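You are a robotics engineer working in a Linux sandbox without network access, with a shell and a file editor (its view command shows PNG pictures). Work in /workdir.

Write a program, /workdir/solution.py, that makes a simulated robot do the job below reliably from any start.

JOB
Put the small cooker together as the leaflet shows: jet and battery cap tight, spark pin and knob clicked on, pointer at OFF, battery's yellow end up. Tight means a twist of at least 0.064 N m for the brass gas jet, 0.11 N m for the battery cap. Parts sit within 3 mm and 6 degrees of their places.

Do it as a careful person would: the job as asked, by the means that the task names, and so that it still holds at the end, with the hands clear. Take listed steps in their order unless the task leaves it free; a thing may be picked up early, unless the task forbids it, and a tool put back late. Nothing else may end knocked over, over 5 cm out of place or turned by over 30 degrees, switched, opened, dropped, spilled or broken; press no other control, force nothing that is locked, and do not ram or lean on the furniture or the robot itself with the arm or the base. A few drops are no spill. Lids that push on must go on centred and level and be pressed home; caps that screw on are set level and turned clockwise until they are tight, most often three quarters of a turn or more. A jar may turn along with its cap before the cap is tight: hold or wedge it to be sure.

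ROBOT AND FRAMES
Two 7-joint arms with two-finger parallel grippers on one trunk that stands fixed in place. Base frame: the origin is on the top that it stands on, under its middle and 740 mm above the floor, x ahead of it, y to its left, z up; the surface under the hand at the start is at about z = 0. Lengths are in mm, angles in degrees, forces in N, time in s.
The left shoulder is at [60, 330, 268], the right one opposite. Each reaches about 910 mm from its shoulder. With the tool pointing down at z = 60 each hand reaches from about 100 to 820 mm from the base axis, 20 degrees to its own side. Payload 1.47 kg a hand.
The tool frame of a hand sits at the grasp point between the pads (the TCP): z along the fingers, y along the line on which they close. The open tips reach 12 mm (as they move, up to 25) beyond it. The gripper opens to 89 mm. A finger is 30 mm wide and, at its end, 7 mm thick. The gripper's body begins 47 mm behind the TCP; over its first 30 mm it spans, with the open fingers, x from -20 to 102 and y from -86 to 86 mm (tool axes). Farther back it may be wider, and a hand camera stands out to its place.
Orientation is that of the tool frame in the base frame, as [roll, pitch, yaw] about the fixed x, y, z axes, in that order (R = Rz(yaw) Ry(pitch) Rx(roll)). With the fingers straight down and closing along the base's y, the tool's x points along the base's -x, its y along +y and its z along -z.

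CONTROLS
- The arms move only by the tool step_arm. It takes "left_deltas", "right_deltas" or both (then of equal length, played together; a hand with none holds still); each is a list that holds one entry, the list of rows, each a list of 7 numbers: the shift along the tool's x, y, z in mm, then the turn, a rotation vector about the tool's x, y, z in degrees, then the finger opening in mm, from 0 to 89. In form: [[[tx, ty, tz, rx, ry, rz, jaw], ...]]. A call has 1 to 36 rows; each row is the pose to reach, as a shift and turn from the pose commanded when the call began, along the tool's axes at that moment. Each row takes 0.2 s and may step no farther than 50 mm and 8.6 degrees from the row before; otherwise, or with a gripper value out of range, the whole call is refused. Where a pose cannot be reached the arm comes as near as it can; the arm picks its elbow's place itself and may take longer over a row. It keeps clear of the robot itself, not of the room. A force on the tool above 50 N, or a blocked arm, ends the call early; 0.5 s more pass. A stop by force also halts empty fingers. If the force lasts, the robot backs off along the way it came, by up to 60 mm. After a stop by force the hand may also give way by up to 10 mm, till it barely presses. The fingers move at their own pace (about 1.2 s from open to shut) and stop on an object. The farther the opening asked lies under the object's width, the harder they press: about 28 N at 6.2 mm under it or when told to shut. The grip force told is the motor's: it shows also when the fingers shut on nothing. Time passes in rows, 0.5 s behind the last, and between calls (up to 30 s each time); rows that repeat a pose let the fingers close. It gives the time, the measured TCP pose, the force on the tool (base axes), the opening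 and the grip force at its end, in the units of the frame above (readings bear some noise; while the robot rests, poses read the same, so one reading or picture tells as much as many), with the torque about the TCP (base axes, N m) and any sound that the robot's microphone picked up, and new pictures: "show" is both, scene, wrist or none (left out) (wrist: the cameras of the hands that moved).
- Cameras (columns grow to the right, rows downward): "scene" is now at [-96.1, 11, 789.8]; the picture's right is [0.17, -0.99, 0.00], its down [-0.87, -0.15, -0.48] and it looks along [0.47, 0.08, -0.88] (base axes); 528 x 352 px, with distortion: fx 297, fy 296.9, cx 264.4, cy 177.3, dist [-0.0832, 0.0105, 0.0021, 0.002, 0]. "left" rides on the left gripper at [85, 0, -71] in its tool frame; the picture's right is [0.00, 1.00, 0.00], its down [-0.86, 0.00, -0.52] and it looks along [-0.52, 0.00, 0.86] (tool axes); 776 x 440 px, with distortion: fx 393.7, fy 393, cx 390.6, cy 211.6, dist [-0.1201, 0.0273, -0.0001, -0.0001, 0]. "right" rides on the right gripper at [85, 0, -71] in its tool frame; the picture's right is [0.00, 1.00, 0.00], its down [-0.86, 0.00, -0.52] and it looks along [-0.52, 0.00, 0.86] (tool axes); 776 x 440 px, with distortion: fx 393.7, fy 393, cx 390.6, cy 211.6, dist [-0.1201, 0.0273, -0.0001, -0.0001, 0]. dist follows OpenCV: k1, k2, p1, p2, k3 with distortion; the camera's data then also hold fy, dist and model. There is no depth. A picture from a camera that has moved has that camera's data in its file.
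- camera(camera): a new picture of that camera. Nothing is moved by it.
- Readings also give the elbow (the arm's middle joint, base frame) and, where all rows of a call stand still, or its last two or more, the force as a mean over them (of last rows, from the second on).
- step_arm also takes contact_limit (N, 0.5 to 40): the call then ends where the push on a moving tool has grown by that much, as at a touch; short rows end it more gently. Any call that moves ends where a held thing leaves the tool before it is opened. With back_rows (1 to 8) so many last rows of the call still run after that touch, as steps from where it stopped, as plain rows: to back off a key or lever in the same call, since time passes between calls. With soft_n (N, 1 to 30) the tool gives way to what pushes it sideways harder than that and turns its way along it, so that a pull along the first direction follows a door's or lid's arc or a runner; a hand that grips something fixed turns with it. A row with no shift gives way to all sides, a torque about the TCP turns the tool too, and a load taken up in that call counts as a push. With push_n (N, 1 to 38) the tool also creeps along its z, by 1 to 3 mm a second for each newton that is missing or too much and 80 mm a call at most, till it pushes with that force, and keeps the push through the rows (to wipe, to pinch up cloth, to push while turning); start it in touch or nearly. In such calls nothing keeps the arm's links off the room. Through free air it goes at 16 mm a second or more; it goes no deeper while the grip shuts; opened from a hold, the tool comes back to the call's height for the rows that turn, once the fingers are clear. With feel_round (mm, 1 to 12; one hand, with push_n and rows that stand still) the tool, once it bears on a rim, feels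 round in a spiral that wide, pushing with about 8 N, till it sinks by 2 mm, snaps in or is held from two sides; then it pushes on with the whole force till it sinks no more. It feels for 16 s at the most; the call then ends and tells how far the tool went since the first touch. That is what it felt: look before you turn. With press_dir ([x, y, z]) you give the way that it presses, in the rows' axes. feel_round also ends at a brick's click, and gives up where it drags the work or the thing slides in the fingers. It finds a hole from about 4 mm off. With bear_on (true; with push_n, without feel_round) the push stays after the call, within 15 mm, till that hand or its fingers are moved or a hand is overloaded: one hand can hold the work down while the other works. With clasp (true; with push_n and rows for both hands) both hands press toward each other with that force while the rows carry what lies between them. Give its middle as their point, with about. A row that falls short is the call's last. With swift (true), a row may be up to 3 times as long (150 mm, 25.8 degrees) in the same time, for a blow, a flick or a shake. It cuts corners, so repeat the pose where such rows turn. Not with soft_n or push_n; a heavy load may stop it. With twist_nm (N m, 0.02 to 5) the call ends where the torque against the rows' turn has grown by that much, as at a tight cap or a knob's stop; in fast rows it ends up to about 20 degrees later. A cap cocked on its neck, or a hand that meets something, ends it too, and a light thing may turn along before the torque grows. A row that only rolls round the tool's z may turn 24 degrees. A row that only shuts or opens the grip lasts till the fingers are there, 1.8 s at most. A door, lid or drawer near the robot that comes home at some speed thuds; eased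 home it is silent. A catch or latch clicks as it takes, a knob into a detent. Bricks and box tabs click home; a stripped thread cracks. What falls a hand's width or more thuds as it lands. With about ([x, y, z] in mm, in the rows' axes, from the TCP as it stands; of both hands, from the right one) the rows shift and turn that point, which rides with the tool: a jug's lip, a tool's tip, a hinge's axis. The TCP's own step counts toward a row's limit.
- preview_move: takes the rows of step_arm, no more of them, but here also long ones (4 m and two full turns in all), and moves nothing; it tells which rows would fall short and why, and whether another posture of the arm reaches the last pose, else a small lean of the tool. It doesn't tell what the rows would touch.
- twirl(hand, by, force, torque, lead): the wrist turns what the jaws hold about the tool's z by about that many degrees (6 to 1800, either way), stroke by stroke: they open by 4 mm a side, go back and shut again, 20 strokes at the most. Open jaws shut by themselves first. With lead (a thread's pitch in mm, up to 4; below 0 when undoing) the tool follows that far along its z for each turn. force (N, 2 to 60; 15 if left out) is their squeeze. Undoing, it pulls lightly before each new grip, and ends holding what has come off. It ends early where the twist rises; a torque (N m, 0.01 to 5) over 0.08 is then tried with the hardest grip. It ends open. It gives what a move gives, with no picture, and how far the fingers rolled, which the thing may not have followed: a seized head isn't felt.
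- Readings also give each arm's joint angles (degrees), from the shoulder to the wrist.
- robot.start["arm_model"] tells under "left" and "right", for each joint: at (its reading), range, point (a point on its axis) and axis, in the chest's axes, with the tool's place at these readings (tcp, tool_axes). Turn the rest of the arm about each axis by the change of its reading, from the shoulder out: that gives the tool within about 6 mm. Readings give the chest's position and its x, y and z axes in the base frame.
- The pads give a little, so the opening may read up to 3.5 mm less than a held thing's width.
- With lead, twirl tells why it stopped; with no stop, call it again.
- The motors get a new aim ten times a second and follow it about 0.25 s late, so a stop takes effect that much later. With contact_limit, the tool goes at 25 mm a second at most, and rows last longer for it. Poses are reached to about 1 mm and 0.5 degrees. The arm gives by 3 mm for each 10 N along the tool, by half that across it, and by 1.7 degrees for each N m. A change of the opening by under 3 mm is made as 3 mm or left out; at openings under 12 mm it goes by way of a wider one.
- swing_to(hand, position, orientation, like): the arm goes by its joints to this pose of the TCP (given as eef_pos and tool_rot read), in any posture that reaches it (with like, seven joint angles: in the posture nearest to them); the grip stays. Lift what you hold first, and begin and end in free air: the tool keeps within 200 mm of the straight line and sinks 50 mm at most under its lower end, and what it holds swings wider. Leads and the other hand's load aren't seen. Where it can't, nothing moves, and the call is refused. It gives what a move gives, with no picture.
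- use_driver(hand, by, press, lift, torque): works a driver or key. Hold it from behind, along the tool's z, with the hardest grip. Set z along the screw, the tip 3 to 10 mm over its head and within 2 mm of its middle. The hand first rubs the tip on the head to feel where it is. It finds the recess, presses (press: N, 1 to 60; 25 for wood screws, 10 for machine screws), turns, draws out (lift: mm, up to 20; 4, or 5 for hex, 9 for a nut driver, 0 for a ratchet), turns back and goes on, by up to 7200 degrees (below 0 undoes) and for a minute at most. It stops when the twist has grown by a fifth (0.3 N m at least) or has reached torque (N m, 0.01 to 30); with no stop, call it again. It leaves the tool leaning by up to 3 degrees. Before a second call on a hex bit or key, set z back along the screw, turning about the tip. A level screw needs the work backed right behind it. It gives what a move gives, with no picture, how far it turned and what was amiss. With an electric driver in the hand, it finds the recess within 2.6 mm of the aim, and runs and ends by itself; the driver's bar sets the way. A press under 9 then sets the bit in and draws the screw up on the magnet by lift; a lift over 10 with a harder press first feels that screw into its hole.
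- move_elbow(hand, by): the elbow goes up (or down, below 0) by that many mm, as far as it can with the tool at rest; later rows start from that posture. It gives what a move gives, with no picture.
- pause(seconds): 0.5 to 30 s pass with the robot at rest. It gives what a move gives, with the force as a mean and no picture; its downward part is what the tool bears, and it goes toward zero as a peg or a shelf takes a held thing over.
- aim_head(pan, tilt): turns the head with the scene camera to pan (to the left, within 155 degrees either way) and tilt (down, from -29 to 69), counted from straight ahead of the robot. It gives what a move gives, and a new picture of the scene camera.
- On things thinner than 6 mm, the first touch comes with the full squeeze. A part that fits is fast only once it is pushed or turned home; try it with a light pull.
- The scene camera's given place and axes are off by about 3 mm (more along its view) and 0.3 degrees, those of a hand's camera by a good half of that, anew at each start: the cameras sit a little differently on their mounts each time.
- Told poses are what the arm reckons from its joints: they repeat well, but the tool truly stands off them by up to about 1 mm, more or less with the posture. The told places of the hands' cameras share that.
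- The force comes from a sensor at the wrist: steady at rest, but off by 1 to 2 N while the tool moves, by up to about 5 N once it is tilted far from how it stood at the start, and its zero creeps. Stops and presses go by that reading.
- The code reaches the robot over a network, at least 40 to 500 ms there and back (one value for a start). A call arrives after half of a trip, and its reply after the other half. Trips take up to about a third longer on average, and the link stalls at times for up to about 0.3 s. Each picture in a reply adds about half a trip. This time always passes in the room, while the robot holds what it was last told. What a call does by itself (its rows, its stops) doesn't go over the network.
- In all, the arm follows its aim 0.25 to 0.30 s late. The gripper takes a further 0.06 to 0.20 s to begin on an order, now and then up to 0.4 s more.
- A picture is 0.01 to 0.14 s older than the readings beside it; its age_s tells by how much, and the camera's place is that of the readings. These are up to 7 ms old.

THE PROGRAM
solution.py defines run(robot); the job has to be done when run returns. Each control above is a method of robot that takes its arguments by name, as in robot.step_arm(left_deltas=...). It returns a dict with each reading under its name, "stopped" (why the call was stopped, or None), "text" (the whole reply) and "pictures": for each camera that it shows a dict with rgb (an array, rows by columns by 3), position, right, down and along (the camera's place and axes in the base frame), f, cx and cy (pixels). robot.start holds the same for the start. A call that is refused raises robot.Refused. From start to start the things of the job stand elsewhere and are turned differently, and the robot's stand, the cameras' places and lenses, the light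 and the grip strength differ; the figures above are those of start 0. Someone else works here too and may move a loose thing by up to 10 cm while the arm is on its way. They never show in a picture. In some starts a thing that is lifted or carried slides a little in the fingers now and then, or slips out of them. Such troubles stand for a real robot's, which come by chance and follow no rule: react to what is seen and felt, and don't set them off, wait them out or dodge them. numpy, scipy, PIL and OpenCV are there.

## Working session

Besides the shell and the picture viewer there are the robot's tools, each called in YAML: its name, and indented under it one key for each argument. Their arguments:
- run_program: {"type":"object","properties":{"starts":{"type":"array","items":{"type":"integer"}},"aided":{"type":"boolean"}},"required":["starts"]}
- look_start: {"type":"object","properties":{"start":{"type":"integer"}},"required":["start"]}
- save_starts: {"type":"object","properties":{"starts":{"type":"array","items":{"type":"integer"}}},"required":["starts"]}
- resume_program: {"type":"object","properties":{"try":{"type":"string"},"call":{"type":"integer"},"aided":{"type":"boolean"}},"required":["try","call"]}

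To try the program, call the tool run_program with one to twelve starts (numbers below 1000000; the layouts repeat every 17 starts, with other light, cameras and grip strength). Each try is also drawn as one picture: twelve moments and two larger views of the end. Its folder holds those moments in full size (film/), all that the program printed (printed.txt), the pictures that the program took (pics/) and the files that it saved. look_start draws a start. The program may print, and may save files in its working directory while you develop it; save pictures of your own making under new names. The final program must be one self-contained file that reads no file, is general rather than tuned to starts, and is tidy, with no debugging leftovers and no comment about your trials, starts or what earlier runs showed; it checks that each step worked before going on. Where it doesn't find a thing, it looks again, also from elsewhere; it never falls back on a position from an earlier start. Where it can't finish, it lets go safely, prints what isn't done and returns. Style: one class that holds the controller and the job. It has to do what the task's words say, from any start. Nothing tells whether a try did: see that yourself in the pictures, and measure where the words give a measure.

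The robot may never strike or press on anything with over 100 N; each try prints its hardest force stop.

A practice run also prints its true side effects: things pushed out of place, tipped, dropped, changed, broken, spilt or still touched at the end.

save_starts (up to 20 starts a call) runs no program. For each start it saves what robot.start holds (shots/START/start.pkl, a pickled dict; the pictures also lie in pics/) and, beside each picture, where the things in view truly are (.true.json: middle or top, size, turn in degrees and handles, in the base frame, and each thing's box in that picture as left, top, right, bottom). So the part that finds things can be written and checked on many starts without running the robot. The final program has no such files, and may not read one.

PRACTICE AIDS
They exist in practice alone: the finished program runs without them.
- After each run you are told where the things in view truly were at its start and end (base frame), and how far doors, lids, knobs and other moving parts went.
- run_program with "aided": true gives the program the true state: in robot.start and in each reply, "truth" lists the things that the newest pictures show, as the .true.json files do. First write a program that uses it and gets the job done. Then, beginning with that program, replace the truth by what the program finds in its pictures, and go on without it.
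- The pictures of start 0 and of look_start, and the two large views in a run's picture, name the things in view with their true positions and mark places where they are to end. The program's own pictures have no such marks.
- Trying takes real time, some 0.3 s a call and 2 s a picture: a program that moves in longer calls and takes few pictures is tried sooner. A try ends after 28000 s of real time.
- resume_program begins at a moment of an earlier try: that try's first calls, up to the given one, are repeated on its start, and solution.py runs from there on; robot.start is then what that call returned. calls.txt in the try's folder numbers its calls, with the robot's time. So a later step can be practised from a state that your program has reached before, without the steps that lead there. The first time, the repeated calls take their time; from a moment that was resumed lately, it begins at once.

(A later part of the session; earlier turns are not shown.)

```bash
cd /workdir/dev; ls; cat mk; wc -l p_*.py; ls ../runs | tail -20
```

```text
bak34
bak35
bak38
bak40
bak41
bak46
bak48
bak50
bak59
bak61
base.py
debug.py
e.py
e1.py
ed.py
exp.py
final_042.py
final_051.py
final_061.py
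geo.py
kin.py
lab.py
last
lg
m33.pkl
mk
mkres.py
mounts.pkl
old
old_lab.py
old_see.py
p_head.py
p_job.py
p_kin.py
p_motion.py
p_parts.py
p_see.py
p_shape.py
pv
resume.pkl
sheet.py
t1.py
t10.py
t11.py
t12.py
t13.py
t14.py
t15.py
t16.py
t17.py
t18.py
t19.py
t2.py
t20.py
t21.py
t22.py
t23.py
t24.py
t25.py
t26.py
t27.py
t28.py
t29.py
t3.py
t30.py
t31.py
t32.py
t33.py
t34.py
t35.py
t36.py
t37.py
t38.py
t39.py
t4.py
t40.py
t41.py
t42.py
t43.py
t44.py
t45.py
t46.py
t47.py
t48.py
t49.py
t5.py
t50.py
t51.py
t52.py
t53.py
t54.py
t55.py
t56.py
t57.py
t58.py
t59.py
t6.py
t60.py
t61.py
t62.py
t63.py
t64.py
t65.py
t66.py
t67.py
t68.py
t69.py
t7.py
t70.py
t71.py
t72.py
t8.py
t9.py
#!/bin/bash
# mk [final | RESUME_PKL [STOP_AT]]
cd /workdir; cat dev/p_head.py dev/p_kin.py dev/p_shape.py dev/p_parts.py dev/p_see.py dev/p_motion.py dev/p_job.py > solution.py
if [ "$1" != final ]; then sed "s/eval(os.environ.get(.X., .TOPPLE_SET.))/${TOP:-dict()}/" dev/debug.py >> solution.py; echo "RESUME='$1'; STOP_AT='$2'" >> solution.py; fi
python3 -m py_compile solution.py; python3 -m pyflakes solution.py 2>/dev/null | head
   42 p_head.py
  644 p_job.py
  118 p_kin.py
  236 p_motion.py
  202 p_parts.py
  336 p_see.py
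   89 p_shape.py
 1667 total
061_start3430
061_start3431
061_start3432
061_start3433
061_start3434
061_start3435
062_start340
062_start342
062_start343
062_start345
062_start346
062_start348
062_start349
062_start350
062_start351
062_start353
062_start354
062_start356
063_start343
064_start342
```

```bash
cd /workdir/dev; cat p_job.py
```

```text
    # ------------------------------------------------------------ finding things

    def look(self, hand):
        picture = self.robot.camera(camera=hand)['pictures'][hand]
        return make_view(picture, hand, self.pose(hand), self.mounts[hand], self.state[hand + '_width'])

    def look_from(self, hand, tools):
        """The view from the handiest of some poses, in a list that is empty if the hand gets to none."""
        self.make_room(hand, [tool[1, 3] for tool in tools])
        if not self.visit(hand, tools):
            return []
        self.move(hand, jaw=OPEN, rest=1)
        return [self.look(hand)]

    def look_down(self, viewpoints):
        """Views straight down from the points that a camera gets to."""
        views = []
        for x, y, z in viewpoints:
            hand, y = HANDS[int(y < 0)], max(y, self.wall + 100)
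            tools = [pose_of([x, y, z], turn(2, yaw) @ DOWNWARD) @ inv(self.mounts[hand])
                     for yaw in (0, 25, -25, 90, -90, 180)]
            views += self.look_from(hand, tools[:3]) or self.look_from(hand, tools[3:])
        return views

    def look_at(self, spot):
        """Close views of a spot from two sides, a quarter turn apart."""
        hand, views = HANDS[int(spot[1] < 0)], []
        for yaws in ((45, 225), (135, 315)):
            tools = [pose_of(at_height(spot - back * heading(yaw), 180), upright(yaw))
                     for back in (35, 100) for yaw in yaws]
            views += self.look_from(hand, tools[:2]) or self.look_from(hand, tools[2:])
        return views

    def around(self, *names):
        """The placed shapes of all things but these."""
        return [(self.shapes[name], T) for name, T in self.places.items() if name not in names] + self.fixtures

    def spots(self, name, about):
        """The spots at which a thing may stand, on the table, in a tray or on the deck: all, or those about a point."""
        low, high = (-30, self.wall), (self.front - 25, self.left_end)
        if about is not None:
            low, high = np.maximum(low, about[:2] - 130), np.minimum(high, about[:2] + 130)
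        spots = grid(low, high, self.shapes[name].core.step)
        for foot, radius in [(np.array([-20, 0, 0]), 55)] + [(arm.shoulder, 92) for arm in self.arms.values()]:
            spots = spots[norm((spots - foot)[:, :2]) > radius]
        return self.on_floor(name, spots)

    def on_floor(self, name, spots):
        """Spots at the heights of what a thing stands on there, be that its seat once a hand has been at it."""
        spots = spots * [1, 1, 0]
        for under, middle, half, height in FLOORS if name in STEPS else ():
            if under in self.places:
                spots[np.all(np.abs(carry(inv(self.places[under]), spots)[:, :2] - middle) < half, axis=1), 2] = height
        if name in self.handled and 'body' in self.places:
            spots[norm((spots - self.seat(name)[:3, 3])[:, :2]) < 8, 2] = STEPS[name].resting
        return spots

    def grounded(self, name):
        """A thing's place, set onto the floor if it stands level and about that high; and how sure its height is."""
        T = self.places[name]
        gap = self.on_floor(name, T[None, :3, 3])[0, 2] - T[2, 3]
        return (raised(T, gap), 0.2) if tilt_of(T) < 1 and abs(gap) < 3 or name == 'body' else (T, 0.7)

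    def believable(self, name, rate, T, views):
        """Whether a rating is good enough, and no thing that looks alike suits the place better."""
        lead = rate - LEAST_RATING[name]
        rivals = [rival for kin in LOOKALIKES if name in kin for rival in kin
                  if rival != name and rival not in self.done]
        return lead > 0 and not any(
            other - LEAST_RATING[rival] > lead for rival in rivals
            for other, _ in search(SHAPES[rival], views, T[:3, 3] + NEARBY, 1.5, self.around(name, rival), 1))

    def note(self, name, T):
        """Keeps a thing's place; a round part counts as turned like its seat."""
        if name in STEPS and not self.shapes[name].period and 'body' in self.places:
            T = T @ spun(bearing(self.seat(name)[:, 0]) - bearing(T[:, 0]))
        self.places[name], self.hints[name] = T, [(0.35, T[:3, 3])]

    def candidates(self, name, views, about):
        """(rating, shape, placement) finds of a thing, the best first.

        A part that a hand has been at may also lie on its side, stand on its head or lean steeply on something."""
        spots, others, loose = self.spots(name, about), self.around(), name in self.handled
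        if not len(spots):
            return []
        forms = [each[name] for each in (SHAPES, UPTURNED) if name in each] if loose else [self.shapes[name]]
        found = [(rate, s, T) for s in forms for rate, T in search(s, views, spots, s.core.step, others)]
        found += [(rate - 0.06, s, T) for s in LYING.get(name, ()) if loose
                  for rate, T in search(s, views, spots, s.step, others)]
        if loose and about is not None and len(views) > 1 and all(rate < SURE_RATING + 0.03 for rate, _, _ in found):
            found += [(rate, s, T) for s in forms for rate, T in propped(s, views, spots, s.core.step, others)]
        return sorted(found, key=lambda f: -f[0])

    def recognise(self, names, views, about=None):
        """Searches views for things, all over or about a point.

        A doubtful find of a part is only kept as a hint, unless the views were taken to settle that very one."""
        views = [SimpleNamespace(**vars(view)) for view in views]
        for s, T in self.around():
            wipe(views, s, T, 0.0 if about is None else 0.4)
        for name in [name for name in names if name not in self.places and views]:
            for rate, s, T in self.candidates(name, views, about):
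                aimed = about is not None and len(views) > 1 and norm((T[:3, 3] - about)[:2]) < 30
                if (aimed or rate > SURE_RATING or name not in STEPS) and self.believable(name, rate, T, views):
                    self.shapes[name] = s
                    self.note(name, T)
                    wipe(views, s, T)
                    break
                if rate > 0.2 + s.credit:
                    self.hints[name].append((rate, T[:3, 3]))

    def seek(self, name):
        """Looks for a thing: where there are hints of it, trays first; again all over the table; then from closer."""
        closer = [point for point in CLOSE_LOOKS if self.wall - 60 < point[1] < self.left_end]
        for viewpoints in [[], SURVEY] + [closer[k:k + 4] for k in range(0, len(closer), 4)]:
            self.recognise([each for each in SHAPES if each not in self.done], self.look_down(viewpoints))
            for _ in range(3):
                if name not in self.places and self.hints[name]:
                    _, spot = max(self.hints[name], key=lambda hint: hint[0] + 0.12 * (hint[1][2] > 2))
                    self.recognise([name], self.look_at(spot), spot)
                    self.hints[name] = [hint for hint in self.hints[name]
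                                        if name in self.places or norm((hint[1] - spot)[:2]) > 30]
            if name in self.places:
                return
        raise RuntimeError('the %s is not to be found' % name)

    def follow(self, name, views):
        """Fits a thing anew to close views; tells whether it is still about where it was, else searches them for it."""
        s, others, (was, rise) = self.shapes[name], self.around(name), self.grounded(name)
        T = refine(s, was, views, others, 2.5, *((1.5, 3) if steep(was) else [rise]))
        found = [(rating(s, T, views, others) + 0.05, T)]
        if name != 'body':
            found += search(s, views, was[:3, 3] + NEARBY, 1.5, others, 1)
        rate, T = max(found, key=lambda f: f[0])
        if self.believable(name, rate, T, views):
            self.note(name, T)
            return True
        del self.places[name]
        self.recognise([name], views[-1:], was[:3, 3])
        return False

    def right_way_up(self, name, views):
        """Tells whether close views bear out that a part stands on its foot, or on its head; else notes the other.

        Most edges of an upright part show on an upturned one too, so a tie speaks for the head."""
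        was, others, found = self.shapes[name], self.around(name), []
        if name not in UPTURNED.keys() & self.handled or self.lies(name) and was is not UPTURNED[name]:
            return True
        find, spots = search, self.places[name][:3, 3] + NEARBY
        if steep(self.places[name]):
            find, spots = propped, self.on_floor(name, spots)
        for s, par in ((SHAPES[name], 0.5), (UPTURNED[name], 0.42)):
            for _, T in find(s, views, spots, 1.5, others, 1):
                share, shown = agreement(s, T, views, others)
                found.append(((share - par) * shown, s, T))
        weight, s, T = max(found, key=lambda f: f[0], default=(0, was, None))
        if weight <= 0 or s is was:
            return True
        self.shapes[name] = s
        self.note(name, T)
        return False

    def calibrate(self, hand):
        """Finds how a camera sits on its hand, from views of the well all around."""
        for _ in range(3):
            self.seek('body')
            s, body, views = SHAPES['body'], self.grounded('body')[0], []
            self.make_room(hand, body[1, 3])
            for height, rolls in ((150, (-135, -45, 45, 135)), (260, (120, 0, -120))):
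                above = [pose_of(at_height(body[:3, 3], height), upright(yaw)) for yaw in range(0, 360, 45)]
                _, q = min((self.stance(hand, [tool]) for tool in above), key=lambda way: way[0])
                for roll in rolls if q is not None else ():
                    if self.clearance(hand, np.r_[q[:6], roll]) > 0 and self.travel(hand, np.r_[q[:6], roll]):
                        self.move(hand, jaw=OPEN, rest=1)
                        views.append(self.look(hand))
            if len(views) > 3:
                body, shift = fit(s, body, views, [5, 5, 0.2, 0.2, 0.2, 2],
                                  reaches=(12, 8, 6, 4, 2.5, 1.5, 1.5), mount=(2.5, 0.25))
                for view in views:
                    view.camera = view.camera @ shift
                if rating(s, body, views) > 0.5:
                    self.mounts[hand] = self.mounts[hand] @ shift
                    self.note('body', pose_of(at_height(body[:3, 3], 0), turn(2, bearing(body[:, 0]))))
                    return
            del self.places['body']
        raise RuntimeError('the %s camera gives no steady view of the body' % hand)

    def survey(self):
        """Calibrates the cameras and finds the things, the ends of the table and the room ahead."""
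        views = self.look_down(SURVEY)
        self.recognise(['body'], views)
        for hand in reversed(HANDS):
            self.calibrate(hand)
        for view in views:
            view.camera = view.tool @ self.mounts[view.hand]
        self.recognise(TRAYS, views)
        x, y, _ = np.vstack([carry(T, s.points) for s, T in self.around()]).T
        if all(tray in self.places for tray in TRAYS):
            self.front = x.max() + 20
            self.wall = table_end(views, np.arange(min(y.min() - 30, -420), -1000, -2))
            self.left_end = table_end(views, np.arange(max(y.max() + 30, 450), 1000, 2))
        self.recognise(list(SHAPES), views)
        for name in STEPS:
            self.seek(name)
        self.fixtures = [(s, self.grounded(name)[0]) for name, s in HOLDERS.items()]

    # ------------------------------------------------------------ planning a step

    def seat(self, name):
        return self.places['body'] @ STEPS[name].seat

    def lies(self, name):
        return self.shapes[name] is not SHAPES[name]

    def width(self, name, hold):
        """How wide a part is between fingers that hold it so: across it or, if it lies, from end to end."""
        return SHAPES[name].height if self.lies(name) and abs(hold[1, 0]) > 0.7 else STEPS[name].width

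    def crowding(self, name, tool, hold, margin):
        """Cost of how near the hand comes to other things at a pose; no finger may reach lower than the part does."""
        width = self.width(name, hold)
        tips = tool[2, 3] + tool[2, :3] @ [0, 0, tip_reach(width)] - np.abs(tool[2, :2]) @ [15, width / 2 + 12]
        cost = UNFIT * (tips < carry(tool @ hold, self.shapes[name].points)[:, 2].min())
        for s, T in self.around(name):
            if norm((carry(T, s.middle) - tool[:3, 3] + 140 * tool[:3, 2])[:2]) < s.radius + 150:
                gap = hand_gap(tool, width, width + STEPS[name].play, carry(T, s.points))
                cost += 8 * max(0, 6 - gap) ** 2 + UNFIT * (gap < margin)
        return cost

    def ways(self, hand, name, places, hold, margin=-0.5, coming=None):
        """(cost, posture above) pairs with which a hand comes down on places of a part that it holds so."""
        found = []
        for tool in places @ inv(hold):
            cost = self.crowding(name, tool, hold, margin)
            if cost < UNFIT:
                strain, q = self.stance(hand, [above(tool, hold), tool], coming)
                if strain < UNFIT:
                    found.append((cost + strain, q))
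        return found

    def plan(self, name, holds, goals, margin):
        """The hand, hold and ways down that suit best for taking a part and putting it to one of some goals."""
        best = UNFIT, None
        for extra, hold in holds:
            for hand in HANDS if extra < best[0] else ():
                takes = self.ways(hand, name, turns(self.places[name], self.shapes[name].period), hold, margin)
                puts = self.ways(hand, name, goals, hold) if takes else []
                if puts:
                    costs, ends = (np.array(column) for column in zip(*puts))
                    takes = [(cost + extra + np.min(costs + change(q, ends)) + change(self.joints(hand), q) / 3, q)
                             for cost, q in takes]
                    best = min(best, (min(cost for cost, _ in takes), (hand, hold, takes)), key=lambda b: b[0])
        return best[1]

    def next_move(self, name, margin):
        """A plan that takes a part to its seat, or else a plan and places for standing it up or moving it aside."""
        s, step = self.shapes[name], STEPS[name]
        if self.lies(name):
            edge = self.places['body'] @ DECK_EDGE @ inv(s.part)
            plan, aside, holds = self.plan(name, s.holds, edge, margin), edge, s.holds + s.other_holds
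        else:
            seats = turns(self.seat(name), step.period)
            plan, aside, holds = self.plan(name, step.holds, seats, margin), None, step.holds
        if plan is None:
            aside = turns(self.free_place(name), 0)
            plan = self.plan(name, holds, aside, margin)
        return plan, aside

    def free_place(self, name):
        """A place with room around it and handy for both hands: on a tray or, for a part that stands, the deck."""
< truncated lines 271-354 >
...w shows it; from then on it hides what lies behind it."""
        T = in_fingers(SHAPES[name], held, view)
        view.covers.append((SHAPES[name], T))
        return inv(view.tool) @ T

    def seen_seat(self, name, views):
        """A part's seat, from close views of what takes it."""
        step, body = STEPS[name], self.places['body']
        others = [(DECK_SHAPE, body)] + [(SHAPES[part], body @ T) for part, T in self.done.items() if part != step.base]
        s, T = (SOCKETS[step.base], body) if step.base in SOCKETS else (SHAPES[step.base], body @ self.done[step.base])
        T = refine(s, T, views, others, 2, rise=0.3)
        return pose_of(at_height(T[:3, 3], 0), body[:3, :3]) @ step.seat

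    def line_up(self, hand, name, held):
        """Carries a part over its seat; gives its pose in the tool frame and the tool's pose with the part at home."""
        step, views = STEPS[name], []
        self.make_room(hand, self.seat(name)[1, 3])
        seats = turns(self.seat(name), step.period)
        if not self.go(hand, self.ways(hand, name, seats, held, coming=self.joints(hand))):
            return held, None
        self.move(hand, rest=1)
        for over_rim, pace in ((24, 15), (4, 4)):
            if not self.holds(hand):
                return held, None
            views.append(self.look(hand))
            held = self.in_hand(name, held, views[-1])
            if not self.follow('body', views):
                return held, None
            aimed = SLANT_ERROR @ held if step.base in SOCKETS else held
            tool = self.nearest_tool(hand, turns(self.seen_seat(name, views), step.period), aimed)
            if not self.settle(hand, raised(tool, step.rim - step.seated + over_rim), step=pace, contact_limit=8):
                return held, None
        return held, tool

    def enter(self, hand, name, held, tool, zero):
        """Lowers a part until it has found its way, trying closely around where it meets something."""
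        step, touch = STEPS[name], 4.5 if name == 'pot stand' else 2.5
        for shift in FEEL_PATTERN:
            there = pose_of(shift) @ tool
            if norm(shift):
                self.lift(hand, 2.5, step=2.5)
                self.settle(hand, raised(there, self.pose(hand)[2, 3] - there[2, 3]))
            self.lift(hand, there[2, 3] - 3 - self.pose(hand)[2, 3], step=1.5, contact_limit=touch)
            if self.holds(hand) and (self.pose(hand) @ held)[2, 3] > step.entered:
                self.push(hand, 4, zero)
            if not self.holds(hand):
                return False
            if (self.pose(hand) @ held)[2, 3] < step.entered:
                return True
        return False

    def click_on(self, hand, step, zero):
        """Presses a part home, until it withstands a light pull."""
        for force in (step.click, step.click + 8):
            self.push(hand, force, zero, rows=12)
            home = self.aim[hand]
            for _ in range(5):
                self.lift(hand, 1.1, rest=2)
                fast = self.support(hand) < zero - 3
                if fast or self.pose(hand)[2, 3] > home[2, 3] + 1.5:
                    break
            self.move(hand, home, step=1, rest=1)
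            if fast:
                return True
        return False

    def screw_on(self, hand, step, held):
        """Turns a part clockwise until the wrist feels the twist that makes it tight."""
        part = self.pose(hand) @ held
        middle = at_height(part[:3, 3], part[2, 3] + step.holds[0][1][2, 3])
        centred = pose_of(middle, upright(bearing(-self.aim[hand][:, 0])))
        if norm(held[:2, 3]) > 1.2 or tilt_of(self.aim[hand]) < 177.5:
            self.move(hand, jaw=step.width + step.play, rest=1)
            self.settle(hand, centred, step=3, spin=3)
        for _ in range(6):
            free = self.call('twirl', hand=hand, by=360, lead=step.lead, torque=0.8 * step.twist, force=22)
            self.aim[hand], self.jaw[hand] = self.pose(hand), self.state[hand + '_width']
            if free:
                continue
            self.move(hand, rest=2)
            zero = self.twist(hand)
            self.move(hand, jaw=0, rest=2)
            for _ in range(20):
                self.move(hand, self.aim[hand] @ spun(2), rest=2)
                if self.twist(hand) - zero > step.twist:
                    return True
            self.move(hand, jaw=step.width + step.play, rest=1)
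            self.move(hand, self.aim[hand] @ spun(-40))
        return False

    def bed_down(self, hand, name, held):
        """Brings a loose part that has found its way to the middle of its place and to the bottom."""
        off = (self.seat(name) - self.pose(hand) @ held)[:3, 3]
        if norm(off[:2]) > 1 or off[2] < -1:
            self.lift(hand, 0.8)
            self.move(hand, pose_of(off - [0, 0, 2.5]) @ self.aim[hand], step=1, contact_limit=3)

    def lower(self, hand):
        """Lowers what a hand holds, if anything, straight down until it stands."""
        if self.jaw[hand] == 0 and self.holds(hand):
            self.lift(hand, -self.pose(hand)[2, 3], step=5, contact_limit=4)

    def set_down(self, hand, name, held, places):
        """Carries a part to one of some places and lowers it until it stands."""
        self.lift(hand, max(0, CARRY - (self.pose(hand) @ held)[2, 3]), step=10)
        self.make_room(hand, [place[1, 3] for place in places])
        if self.go(hand, self.ways(hand, name, places, held, coming=self.joints(hand))) and self.holds(hand):
            tool = self.nearest_tool(hand, places, held)
            self.move(hand, raised(tool, 50))
            self.move(hand, raised(tool, -8), step=3, contact_limit=3)
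        else:
            self.lower(hand)

    def take_up(self, hand, name, held):
        """Lifts a gripped part off its place; tells whether the fingers still have it."""
        top = above(self.aim[hand], held)
        self.lift(hand, 16, step=4, contact_limit=10)
        if self.holds(hand):
            self.move(hand, top, step=20)
        return self.holds(hand)

    def leave(self, hand, name, held):
        """Notes the spot under the fingers as the one at which a part is to be looked for."""
        T = self.pose(hand) @ held
        if self.lies(name) and tilt_of(T) > 45:
            self.shapes[name], T = SHAPES[name], pose_of((T @ self.shapes[name].part)[:3, 3])
        self.note(name, pose_of(self.on_floor(name, T[None, :3, 3])[0], turn(2, bearing(T[:, 0]))))

    def hand_over(self, hand, name, held):
        """Passes an upturned part to the other hand, face to face; gives the hand that has it then, and its hold."""
        other, hold = other_hand(hand), STEPS[name].holds[0][1]
        facing = pose_of(MEETING, turn(0, 90 * np.sign(self.arms[hand].shoulder[1])))
        self.make_room(hand, MEETING[1])
        if not self.visit(hand, [facing @ spun(roll) for roll in range(0, 360, 45)]) or not self.holds(hand):
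            return hand, held
        part = self.pose(hand) @ held @ self.shapes[name].part
        tools, back = [part @ spun(roll) @ inv(hold) for roll in (90, -90)], pose_of([0, 0, -110])
        if self.go(other, [self.stance(other, [tool @ back, tool], self.joints(other)) for tool in tools]):
            tool = min(tools, key=lambda tool: np.abs(tool @ back - self.aim[other]).sum())
            self.move(other, jaw=self.held_width + 16, rest=1)
            if self.settle(other, tool, step=5, contact_limit=5):
                self.move(other, jaw=0, rest=2)
            if self.holds(other):
                hand, other, held, self.shapes[name] = other, hand, hold, SHAPES[name]
            self.move(other, jaw=self.held_width + 16, rest=1)
            self.move(other, self.aim[other] @ back, step=15)
        self.park(hand)
        return hand, held

    def put_aside(self, hand, name, held, places):
        """Brings a gripped part to where it is handier, which may stand it up; gives the hand that has it then."""
        if self.take_up(hand, name, held):
            if self.shapes[name] is UPTURNED.get(name):
                hand, held = self.hand_over(hand, name, held)
            self.set_down(hand, name, held, places)
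        self.leave(hand, name, held)
        return hand

    def put_in(self, hand, name, held, taken):
        """Brings a gripped part to its seat and makes it fast; tells whether that felt right."""
        step, zero = STEPS[name], self.support(hand)
        entered = (step.click or step.lead) and norm((taken - self.seat(name))[:3, 3]) < step.entered - step.seated
        if not entered:
            self.take_up(hand, name, held)
        for _ in range(3):
            if not self.holds(hand) or 'body' not in self.places:
                break
            if not entered:
                held, tool = self.line_up(hand, name, held)
                zero = self.support(hand)
                entered = tool is not None and self.enter(hand, name, held, tool, zero)
            if entered and (not step.click or self.click_on(hand, step, zero)):
                self.note(name, self.pose(hand) @ held)
                if step.lead:
                    return self.screw_on(hand, step, held)
                if not step.click:
                    self.bed_down(hand, name, held)
                return True
            entered = False
            self.lift(hand, max(0, CARRY - (self.pose(hand) @ held)[2, 3]), step=10)
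        if self.holds(hand):
            self.set_down(hand, name, held, turns(taken, SHAPES[name].period))
        self.leave(hand, name, held)
        return False

    def perched(self, name, views):
        """The best rating of a flat part among the placements in which one side of it hangs on its seat's rim."""
        s, step, seat, others = SHAPES[name], STEPS[name], self.seat(name), self.around(name)
        lean = min(7, np.degrees((step.rim - step.seated) / s.radius / 2))
        tipped = [pose_of([0, aside, 0.9 * s.radius * np.radians(lean)], turn(0, lean)) for aside in (0, -2.5)]
        fits = [refine(s, seat @ spun(yaw) @ T @ spun(-yaw), views, others, 2, tilt=lean / 3)
                for T in tipped for yaw in range(0, 360, 45)]
        return max((rating(s, T, views, others) for T in fits if T[2, 3] > seat[2, 3] + 1.5), default=0)

    def at_home(self, name, views, slack):
        """A part's pose in the body's frame if views show it in its place; else None.

        Loose and flat parts are judged more strictly, less so as slack (0 to 1) allows for the views' error."""
        s, step, seat, others = SHAPES[name], STEPS[name], self.seat(name), self.around(name)
        fits = [refine(s, seat @ spun(yaw), views, others, off, 0.7)
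                for yaw in (s.yaws if name == 'jet' else [0]) for off in (2, 3)]
        rate, T = max(((rating(s, T, views, others), T) for T in fits), key=lambda f: f[0])
        leaning = refine(s, T, views, others, 3, rise=3, tilt=6)
        flat, off = s.height < s.radius, inv(seat) @ T
        askew = (tilt_of(leaning) > 4 and rating(s, leaning, views, others) > rate + 0.1
                 or flat and self.perched(name, views) > rate + 0.1 * slack)
        astray = norm(off[:2, 3]) > 3.7 - 1.4 * flat * (1 - slack) or abs(off[2, 3]) > 2.3
        turned = name in ('knob', 'pot stand') and abs(bearing(off[:, 0])) > 4.5
        unlike = rate < LEAST_RATING[name] - 0.05 - 0.12 * (1 if step.click or step.lead else slack)
        if askew or astray or turned or unlike:
            return None
        return step.seat @ pose_of(at_height(off[:3, 3], 0), off[:3, :3])

    def count_in(self, name, T):
        """From now on a part belongs to the body."""
        body, piece = self.shapes['body'], placed_piece(SHAPES[name], T)
        del self.places[name]
        self.done[name], self.shapes['body'] = T, shape(piece, placed_piece(body, np.eye(4)), period=360)
        if name != 'drip ring':
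            self.shapes['body'].core = body.core

    def checks_out(self, name, views, slack):
        """Counts a part in if views show it in its place; tells whether they do."""
        T = self.at_home(name, views, slack) if views else None
        if T is not None:
            self.count_in(name, T)
        return T is not None

    def assemble(self, name):
        """One step of the leaflet, tried until the part is seen to be in its place and felt to be fast there."""
        step, margin, self.barred, until = STEPS[name], 0.8, [], self.state['t'] + STEP_TIME
        fast = stuck = False
        for slack in np.minimum(np.arange(12) / 6, 1):
            if self.state['t'] > until:
                break
            self.seek('body')
            self.seek(name)
            seat = self.seat(name)[:3, 3]
            at_seat = norm(self.places[name][:3, 3] - seat) < 8
            if at_seat and fast and self.checks_out(name, self.look_at(seat), slack):
                return
            plan, aside = self.next_move(name, margin - 1.3 * at_seat)
            if plan is None:
                if stuck:
                    self.shove(name)
                margin, stuck, self.barred = 0.3, True, []
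                del self.places[name]
                continue
            hand, hold, ways = plan
            opening = self.width(name, hold) + step.play
            self.make_room(hand, [self.places[name][1, 3], seat[1]])
            held = self.grip(hand, name, hold, margin - 1.3 * at_seat) if self.go(hand, ways) else None
            self.handled.add(name)
            if held is None:
                if self.state['stopped']:
                    margin, stuck = margin + 1.5, True
                self.withdraw(hand, opening)
                continue
            taken, fast = self.places.pop(name), False
            if aside is not None:
                self.withdraw(self.put_aside(hand, name, held, aside), opening)
                continue
            fast = self.put_in(hand, name, held, taken)
            self.withdraw(hand, opening)
            self.move(hand, jaw=OPEN, rest=1)
            views = [self.look(hand)]
            if fast and self.checks_out(name, views, slack):
                return
            self.follow(name, views)
        raise RuntimeError('the %s would not go into its place' % name)

    def work(self):
        """The whole job; it ends with both hands empty and clear of the cooker."""
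        try:
            self.survey()
            for name in STEPS:
                self.assemble(name)
        except (RuntimeError, ValueError, self.robot.Refused) as trouble:
            print('Stopped: %s. Not done: %s.' % (trouble, ', '.join(name for name in STEPS if name not in self.done)))
        for hand in HANDS:
            if self.jaw[hand] == 0:
                self.lower(hand)
                self.withdraw(hand, self.held_width + 9)
        for hand in HANDS:
            self.withdraw(hand)
            self.move(hand, jaw=OPEN)
            self.park(hand)


def run(robot):
    Cooker(robot).work()
```

```bash
cd /workdir/dev; mkdir -p bak65; cp p_*.py debug.py bak65/; sed -n 268,358p p_job.py; cat debug.py
```

```text
    def free_place(self, name):
        """A place with room around it and handy for both hands: on a tray or, for a part that stands, the deck."""
        spots = self.on_floor(name, grid((240, -300), (420, 300), 20))
        spots = spots[np.isin(spots[:, 2], [TRAY_FLOOR] if self.lies(name) else [TRAY_FLOOR, DECK])]
        points = np.vstack([carry(T, s.points) for s, T in self.around(name)])
        room = np.array([norm((points[points[:, 2] > spot[2] - 8] - spot)[:, :2]).min() for spot in spots])
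        return pose_of(spots[np.argmax(np.minimum(room - SHAPES[name].radius, 35) - 0.05 * np.abs(spots[:, 1]))])

    def nearest_tool(self, hand, places, hold):
        """The hand's pose for that one of a part's places which it is above."""
        return min(places @ inv(hold),
                   key=lambda tool: np.abs((above(tool, hold) - self.aim[hand]) * [60, 60, 60, 1]).sum())

    # ------------------------------------------------------------ taking a part

    def holds(self, hand):
        return abs(self.state[hand + '_width'] - self.held_width) < 3

    def withdraw(self, hand, jaw=None):
        """Opens the fingers and rises to a height at which the hand can travel."""
        if jaw is not None:
            self.move(hand, jaw=jaw, rest=1)
        tool = self.aim[hand] = self.pose(hand)
        if tool[2, 3] < 175:
            self.move(hand, drawn_back(tool, 20), step=10)
            self.move(hand, drawn_back(tool, max(40, 190 - tool[2, 3])), rest=1)

    def grip(self, hand, name, hold, margin):
        """Comes down on a part from above it, looking on the way, and grips it; gives its pose in the tool frame."""
        s, views, self.held_width = self.shapes[name], [], self.width(name, hold)
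        opening = self.held_width + STEPS[name].play
        self.move(hand, jaw=max(opening, 50), rest=1)
        for stage in range(3):
            views.append(self.look(hand))
            if not self.follow(name, views) or stage == 1 and not self.right_way_up(name, views):
                return None
            tool = self.nearest_tool(hand, turns(self.places[name], s.period), hold)
            if self.crowding(name, tool, hold, margin - 0.7) >= UNFIT:
                return None
            if stage == 0:
                clear = max(62, self.places[name][2, 3] + s.height + 12) - (tool[2, 3] - tip_reach(self.held_width))
                arrived = self.settle(hand, tool @ pose_of([0, 0, -clear]), jaw=opening)
            elif stage == 1:
                across = tool @ pose_of([0, 0, -clear])
                arrived = norm((across - self.aim[hand])[:3, 3]) < 2 or self.move(hand, across)
                arrived = arrived and self.settle(hand, tool, step=5, contact_limit=6)
                arrived = arrived or norm((tool - self.pose(hand))[:3, 3]) < 1.5
            else:
                arrived = norm((tool - self.pose(hand))[:2, 3]) < 1.2
                arrived = arrived or self.settle(hand, tool, step=2, contact_limit=6)
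            if not arrived:
                return None
        x, _, z = (inv(self.pose(hand)) @ tool)[:3, 3]
        self.move(hand, jaw=0, rest=2)
        return pose_of([x, 0, z]) @ hold if self.holds(hand) else None

    def shove(self, name):
        """Draws a low or fallen part out of a corner with the shut finger tips, and sees if its tray came along."""
        s, T, lies = self.shapes[name], self.places[name], self.lies(name)
        if not lies and s.height > 1.3 * s.radius:
            return
        hand = HANDS[int(T[1, 3] < 0)]
        points = np.vstack([carry(P, each.points) for each, P in self.around(name)])
        yaws = bearing(T[:, 0]) + np.array([90, -90]) if lies and s.period else range(0, 360, 15)
        yaw = max(yaws, key=lambda yaw: norm((points - T[:3, 3] - 25 * heading(yaw))[:, :2]).min())
        ahead = 0.55 * s.radius * (not lies and s.height < s.radius / 2)
        top = carry(T, np.array([0, 0, s.height])) + ahead * heading(yaw) + [0, 0, tip_reach(0)]
        tools = [pose_of(top, upright(yaw + roll)) for roll in (90, -90, 45, -45, 135, -135)]
        self.make_room(hand, T[1, 3])
        if self.go(hand, [self.stance(hand, [raised(tool, 130), tool], self.joints(hand)) for tool in tools]):
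            tool = pose_of(top, self.aim[hand][:3, :3])
            self.settle(hand, raised(tool, 50), jaw=0)
            self.move(hand, raised(tool, -3), step=3, contact_limit=3)
            if abs(self.pose(hand)[2, 3] - top[2]) < 4 + 6 * steep(T):
                self.move(hand, pose_of(25 * heading(yaw)) @ self.aim[hand], step=3, push_n=3)
                self.note(name, pose_of(25 * heading(yaw)) @ T)
            self.withdraw(hand)
            trays = {tray: self.places.pop(tray) for tray in TRAYS if tray in self.places}
            self.recognise(TRAYS, self.look_down(SURVEY))
            if not all(tray in self.places for tray in trays):
                self.places |= trays

    # ------------------------------------------------------------ putting a part in

    def in_hand(self, name, held, view):
        """A held part's pose in the tool frame as a view shows it; from then on it hides what lies behind it."""
        T = in_fingers(SHAPES[name], held, view)
        view.covers.append((SHAPES[name], T))
        return inv(view.tool) @ T



# ======== development wrapper (not part of the final program)
import pickle, time, os, traceback
np.set_printoptions(precision=1, suppress=True, linewidth=200)
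TRUE_NAMES = {'body': 'small cooker body', 'jet': 'brass gas jet', 'flame ring': 'brass flame ring', 'crown': 'burner crown', 'collar': 'knob collar', 'knob': 'flame knob', 'battery': 'ignition battery', 'pot stand': 'round pot stand'}
LOG = open('log.txt', 'w')
def log(*a): print(*a, file=LOG, flush=True)
def six(T): return np.r_[T[:3, 3], Rotation.from_matrix(T[:3, :3]).as_rotvec(degrees=True)]
class Proxy:
    def __init__(s, robot, n): s.r, s.n, s.Refused, s.start, s.truth, s.fresh = robot, n, robot.Refused, robot.start, {}, set()
    def __getattr__(s, k):
        def f(**kw):
            try: o = getattr(s.r, k)(**kw)
            except s.r.Refused as e: s.n += 1; log('   refused', s.n, k, str(e)[:90]); raise
            s.n += 1
            if s.n > 1600: raise SystemError('call cap')
            if k == 'camera': s.truth = {t['name']: t for t in o.get('truth') or []}; return o
            h = kw.get('hand') or ('left' if 'left_deltas' in kw else 'right')
            opts = {a: b for a, b in kw.items() if a not in ('left_deltas', 'right_deltas', 'hand', 'position', 'orientation', 'like')}
            s.elbow = min(getattr(s, '__dict__').get('elbow', 0), o['right_elbow'][1]); s.fold = max(s.__dict__.get('fold', 0), o[h + '_joint angles'][3])
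            R = Rotation.from_euler('xyz', o[h + '_tool_rot'], degrees=True).as_matrix()
            log('   #%d t%.0f %s %s' % (s.n, o['t'], h[0], k[:5]), np.array(o[h + '_eef_pos']), 'yaw%.0f tilt%.0f' % (bearing(-R[:, 0]), np.degrees(np.arccos(min(1, -R[2, 2])))), 'F', np.array(o[h + '_force']), 'Tz%.2f w%.1f' % (o[h + '_ft_torque'][2], o[h + '_width']),
                opts or '', 'STOP ' + o['stopped'][-70:] if o['stopped'] else '', 'HEARD %s' % o['heard'] if o.get('heard') else '', 'rolled %s' % o['fingers rolled'] if 'fingers rolled' in o else '', np.round(o[h + '_joint angles']).astype(int) if k == 'swing_to' or o[h + '_joint angles'][3] > 172 else '', 'ELBOW %.0f' % o[h + '_elbow'][1] if o[h + '_elbow'][1] < -425 else '')
            return o
        return f
class Debug(Cooker):
    meta = []; cur = ''; toppled = set()
    def true(s, name):
        t = s.robot.truth.get(TRUE_NAMES.get(name, name))
        if t:
            R = turn(2, t['yaw'] + 90 * (name == 'knob')); p = at_height(t['centre'], t['foot_top_z'][0])
            return pose_of(p + (R @ [-57.5, 0, 0] if name == 'body' else 0), R), t['tilt']
    def err(s, name, T):
        t = s.true(name)
        if not t: return ''
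        if t[1] > 50: u = s.robot.truth[TRUE_NAMES.get(name, name)]; return 'LYING %s yaw %s tilt %s' % (u['centre'], u['yaw'], u['tilt'])
        c = carry(T, [0, 0, SHAPES[name].height / 2 * (name != 'body')])
        return 'err %s yaw%.1f truetilt %s' % (np.r_[(c - t[0][:3, 3])[:2], T[2, 3] - t[0][2, 3]], wrap(bearing(T[:, 0]) - bearing(t[0][:, 0]), SHAPES[name].period or 1e-9), t[1])
    def look(s, hand):
        v = super().look(hand); v.n = s.robot.n
        s.meta.append(dict(n=v.n, hand=hand, tool=v.tool, mount=s.mounts[hand], width=s.state[hand + '_width'], cur=s.cur, truth=s.robot.truth, places=dict(s.places), done=dict(s.done)))
        pickle.dump(s.meta, open('meta.pkl', 'wb')); log('   #%d look' % v.n); return v
    def believable(s, name, rate, T, views):
        ok = super().believable(name, rate, T, views)
        log('  see', name, '%.2f' % rate, ok, T[:3, 3], 'yaw%.1f tilt%.1f' % (bearing(T[:, 0]), tilt_of(T)), s.err(name, T), [v.n for v in views]); return ok
    def settle(s, hand, goal, **o):
        name = s.cur
        if DROP and o.get('contact_limit') == 8 and name not in s.toppled and (o['step'] == 4 or np.random.rand() < 0.4):
            s.toppled = s.toppled | {name}; f = np.random.rand(); P = s.aim[hand].copy(); P[:3, 3] += f * (goal - P)[:3, 3]
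            s.move(hand, P, step=10); log('  DROP', name, 'over rim %.0f' % (P[2, 3] - goal[2, 3] + (4 if o['step'] == 4 else 24)))
            s.move(hand, jaw=s.held_width + 7, rest=2); s.move(hand, raised(P, 45), step=20); s.move(hand, jaw=0, rest=1)
            return False
        return super().settle(hand, goal, **o)
    def look_at(s, spot):
        log('  look_at', spot, {k: [round(h[0], 2) for h in v] for k, v in s.hints.items() if k not in s.places and k not in s.done}); return super().look_at(spot)
    def in_hand(s, name, held, view):
        new = super().in_hand(name, held, view); t = s.true(name); view.held = held
        s.meta[-1]['held'] = held
        log('  held', name, new[:3, 3], 'was', held[:3, 3], 'lean', six(new @ inv(held))[3:], s.err(name, view.tool @ new))
        if t:
            d = (t[0][:3, 3] + [0, 0, SHAPES[name].height / 2] - carry(view.tool @ held, [0, 0, SHAPES[name].height / 2])) @ view.tool[:3, :3]
            if norm(d) > 3 + 2 * (name == 'drip ring') or abs(t[1] - tilt_of(view.tool @ held)) > 2.5: log('  SLID', name, d, t[1]); print('slid', name, d, t[1])
        return new
    def seen_seat(s, name, views):
        T = super().seen_seat(name, views); t = s.true('body')
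        log('  seat', name, T[:3, 3], 'body-based', s.seat(name)[:3, 3], 'true', (t[0] @ STEPS[name].seat)[:3, 3] if t else ''); return T
    def plan(s, name, holds, goals, margin):
        t = time.time(); p = super().plan(name, holds, goals, margin)
        log('  plan', name, 'lies' * s.lies(name), 'm', margin, 'to', goals[0][:3, 3], *([None] if p is None else (p[0], p[1][:3, 3], 'lean %.0f' % (180 - tilt_of(p[1])), 'cost %.0f' % min(c for c, _ in p[2]))), '%.1fs' % (time.time() - t)); return p
    def right_way_up(s, name, views):
        ok = super().right_way_up(name, views)
        if not ok: log('  WAYUP', name, 'now lies' if s.lies(name) else 'now upright', s.err(name, s.places[name])); print('wayup', name, s.lies(name), s.true(name) and s.true(name)[1])
        return ok
    def hand_over(s, hand, name, held):
        log('  HANDOVER', name, hand); r = super().hand_over(hand, name, held); log('  HANDED', r[0] != hand); return r
    def take_up(s, hand, name, held):
        if TOPPLE.get(name) == 180 and name not in s.toppled:
            s.toppled = s.toppled | {name}; super().take_up(hand, name, held); form, real = UPTURNED[name], STEPS[name].holds
            s.shapes[name] = SimpleNamespace(**vars(SHAPES[name]), part=inv(form.part)); STEPS[name].holds = form.other_holds
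            h2, held2 = s.hand_over(hand, name, held); STEPS[name].holds = real; s.shapes[name] = form
            s.set_down(h2, name, held2, turns(s.free_place(name), 0)); s.withdraw(h2, s.held_width + 9); s.shapes[name] = SHAPES[name]
            s.move(hand, jaw=0); log('  FLIPPED', name)
            return False
        if FALL and name not in s.toppled:
            s.toppled = s.toppled | {name}; top = above(s.aim[hand], held); s.lift(hand, 16, step=4, contact_limit=10)
            goal, pace = top, 20
            if np.random.rand() < 0.3:
                s.move(hand, top, step=20); d = at_height(s.seat(name)[:3, 3] - top[:3, 3], 0); goal, pace = pose_of(d * min(1, 220 / norm(d))) @ top, 30
            way = (inv(s.aim[hand]) @ goal)[:3, 3]; n = int(np.ceil(norm(way) / pace)); k = np.random.randint(1, n + 1)
            rows = [[*map(float, way * min(i / n, 1)), 0, 0, 0, 0 if i < k else s.held_width + 5] for i in range(1, n + 3)]
            log('  FALL', name, 'carry' if pace == 30 else 'lift', k, n); s.call('step_arm', **{hand + '_deltas': [rows]}); s.aim[hand] = s.pose(hand)
            s.move(hand, jaw=s.held_width + 12, rest=1); s.move(hand, jaw=0, rest=1)
            return False
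        if TOPPLE.get(name) and name not in s.toppled:
            s.toppled = s.toppled | {name}; log('  TOPPLE', name)
            s.lift(hand, 16, step=4); s.lift(hand, 14 + 15 * np.random.rand(), step=10); tool = s.aim[hand]
            s.move(hand, tool @ pose_of([0, 0, 0], turn(1, TOPPLE[name])), spin=8); s.move(hand, jaw=STEPS[name].width + 18, rest=3); s.move(hand, raised(s.aim[hand], 30)); s.move(hand, raised(tool, 30), rest=2)
            return False
        return super().take_up(hand, name, held)
    def travel(s, hand, goal):
        ok = super().travel(hand, goal)
        if not ok or np.abs(s.joints(hand) - goal).max() > 20: log('  TRAVEL', ok, hand, np.round(goal), np.round(s.joints(hand)))
        return ok
    def calibrate(s, hand):
        m = s.mounts[hand]; super().calibrate(hand); log('  calibrated', hand, np.round(six(inv(m) @ s.mounts[hand]), 2).tolist(), s.err('body', s.places['body']))
    def at_home(s, name, views, slack):
        T = super().at_home(name, views, slack); P = s.seat(name) if T is None else s.places['body'] @ T
        log('  home', name, T is not None, '%.2f' % rating(SHAPES[name], P, views, s.around(name)), six(inv(s.seat(name)) @ P), s.err(name, P)); return T
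    def bed_down(s, hand, name, held):
        if PERCH and name + '!' not in s.toppled: s.toppled = s.toppled | {name + '!'}; return
        return super().bed_down(hand, name, held)
    def enter(s, hand, name, held, tool, zero):
        if PERCH and name not in s.toppled:
            s.toppled = s.toppled | {name}; a = bearing(tool[:3, 3] - s.seat(name)[:3, 3]) + np.random.uniform(-50, 50) if name in ('drip ring', 'pot stand') else np.random.uniform(0, 360)
            d = heading(a) * np.random.uniform(2, 3.2); log('  PERCH', name, d)
            s.settle(hand, pose_of(d) @ s.aim[hand]); s.lift(hand, tool[2, 3] - 3 - s.pose(hand)[2, 3], step=1.5, contact_limit=2.5); return True
        n = s.robot.n; ok = super().enter(hand, name, held, tool, zero); log('  enter', name, ok, 'foot %.1f' % (s.pose(hand) @ held)[2, 3], 'calls', s.robot.n - n); s.extra += (s.robot.n - n) * (s.robot.n - n > 4); return ok
    def grip(s, hand, name, hold, margin):
        s.tries += 1; held = super().grip(hand, name, hold, margin); log('  grip', name, held is not None)
        if held is not None: s.meta[-1]['ref'] = held
        return held
    def survey(s):
        if not s.resumed: super().survey(); log('  table', s.wall, s.left_end, s.front)
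    def assemble(s, name):
        if name in s.done: return
        if name == STOP_AT: raise RuntimeError('dev stop')
        s.cur = name; s.tries = s.extra = 0; t = time.time()
        pickle.dump((s.robot.n, {k: v for k, v in vars(s).items() if k not in ('robot', 'resumed')}), open('state_%s.pkl' % name.replace(' ', ''), 'wb'))
        log('STEP', name, 'call', s.robot.n, 'real %.0f' % (time.time() - T0))
        if TOPPLE and name not in TOPPLE: s.places.pop('nothing', None); return
        try: super().assemble(name)
        except RuntimeError as e:
            if not TOPPLE and not DROP and not FALL: raise
            print('FAILED', e); log('  FAILED', e); s.places.pop(name, None); s.done[name] = STEPS[name].seat
        if s.tries > 1 or s.extra: print(name, 'tries', s.tries, 'felt', s.extra)
T0 = time.time()
TOPPLE = eval(os.environ.get('X', 'TOPPLE_SET'))
DROP = TOPPLE.pop('drop', 0); FALL = TOPPLE.pop('fall', 0); PERCH = TOPPLE.pop('perch', 0)
def run(robot):
    table = pickle.load(open('/workdir/dev/resume.pkl', 'rb')) if RESUME else {}
    if RESUME:
        run_, n, name, spot = table[min(table, key=lambda t: abs(t - robot.start['t']))]
        _, saved = pickle.load(open('/workdir/runs/%s/state_%s.pkl' % (run_, name.replace(' ', '')), 'rb')); c = Debug.__new__(Debug); vars(c).update(saved); c.robot = Proxy(robot, n); c.resumed = True
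        c.state = robot.start; c.aim = {h: c.pose(h) for h in HANDS}; c.jaw = dict.fromkeys(HANDS, OPEN); done, c.done, c.shapes = c.done, {}, dict(SHAPES)
        for k, T in done.items(): c.places[k] = None; c.count_in(k, T)
        c.handled.add(name); c.places.pop(name, None); c.hints[name] = [(0.35, np.array(spot))]; TOPPLE[name] = 0; log('resumed', run_, n, name)
    else:
        c = Debug(Proxy(robot, 0)); c.resumed = False
    try: c.work()
    except Exception: log(traceback.format_exc()); print(traceback.format_exc()[-600:])
    print('done', len(c.done), 'calls', c.robot.n, 'elbow gap %.0f fold %.0f' % (c.robot.elbow - c.wall, c.robot.fold), 'real %.0f' % (time.time() - T0))
```

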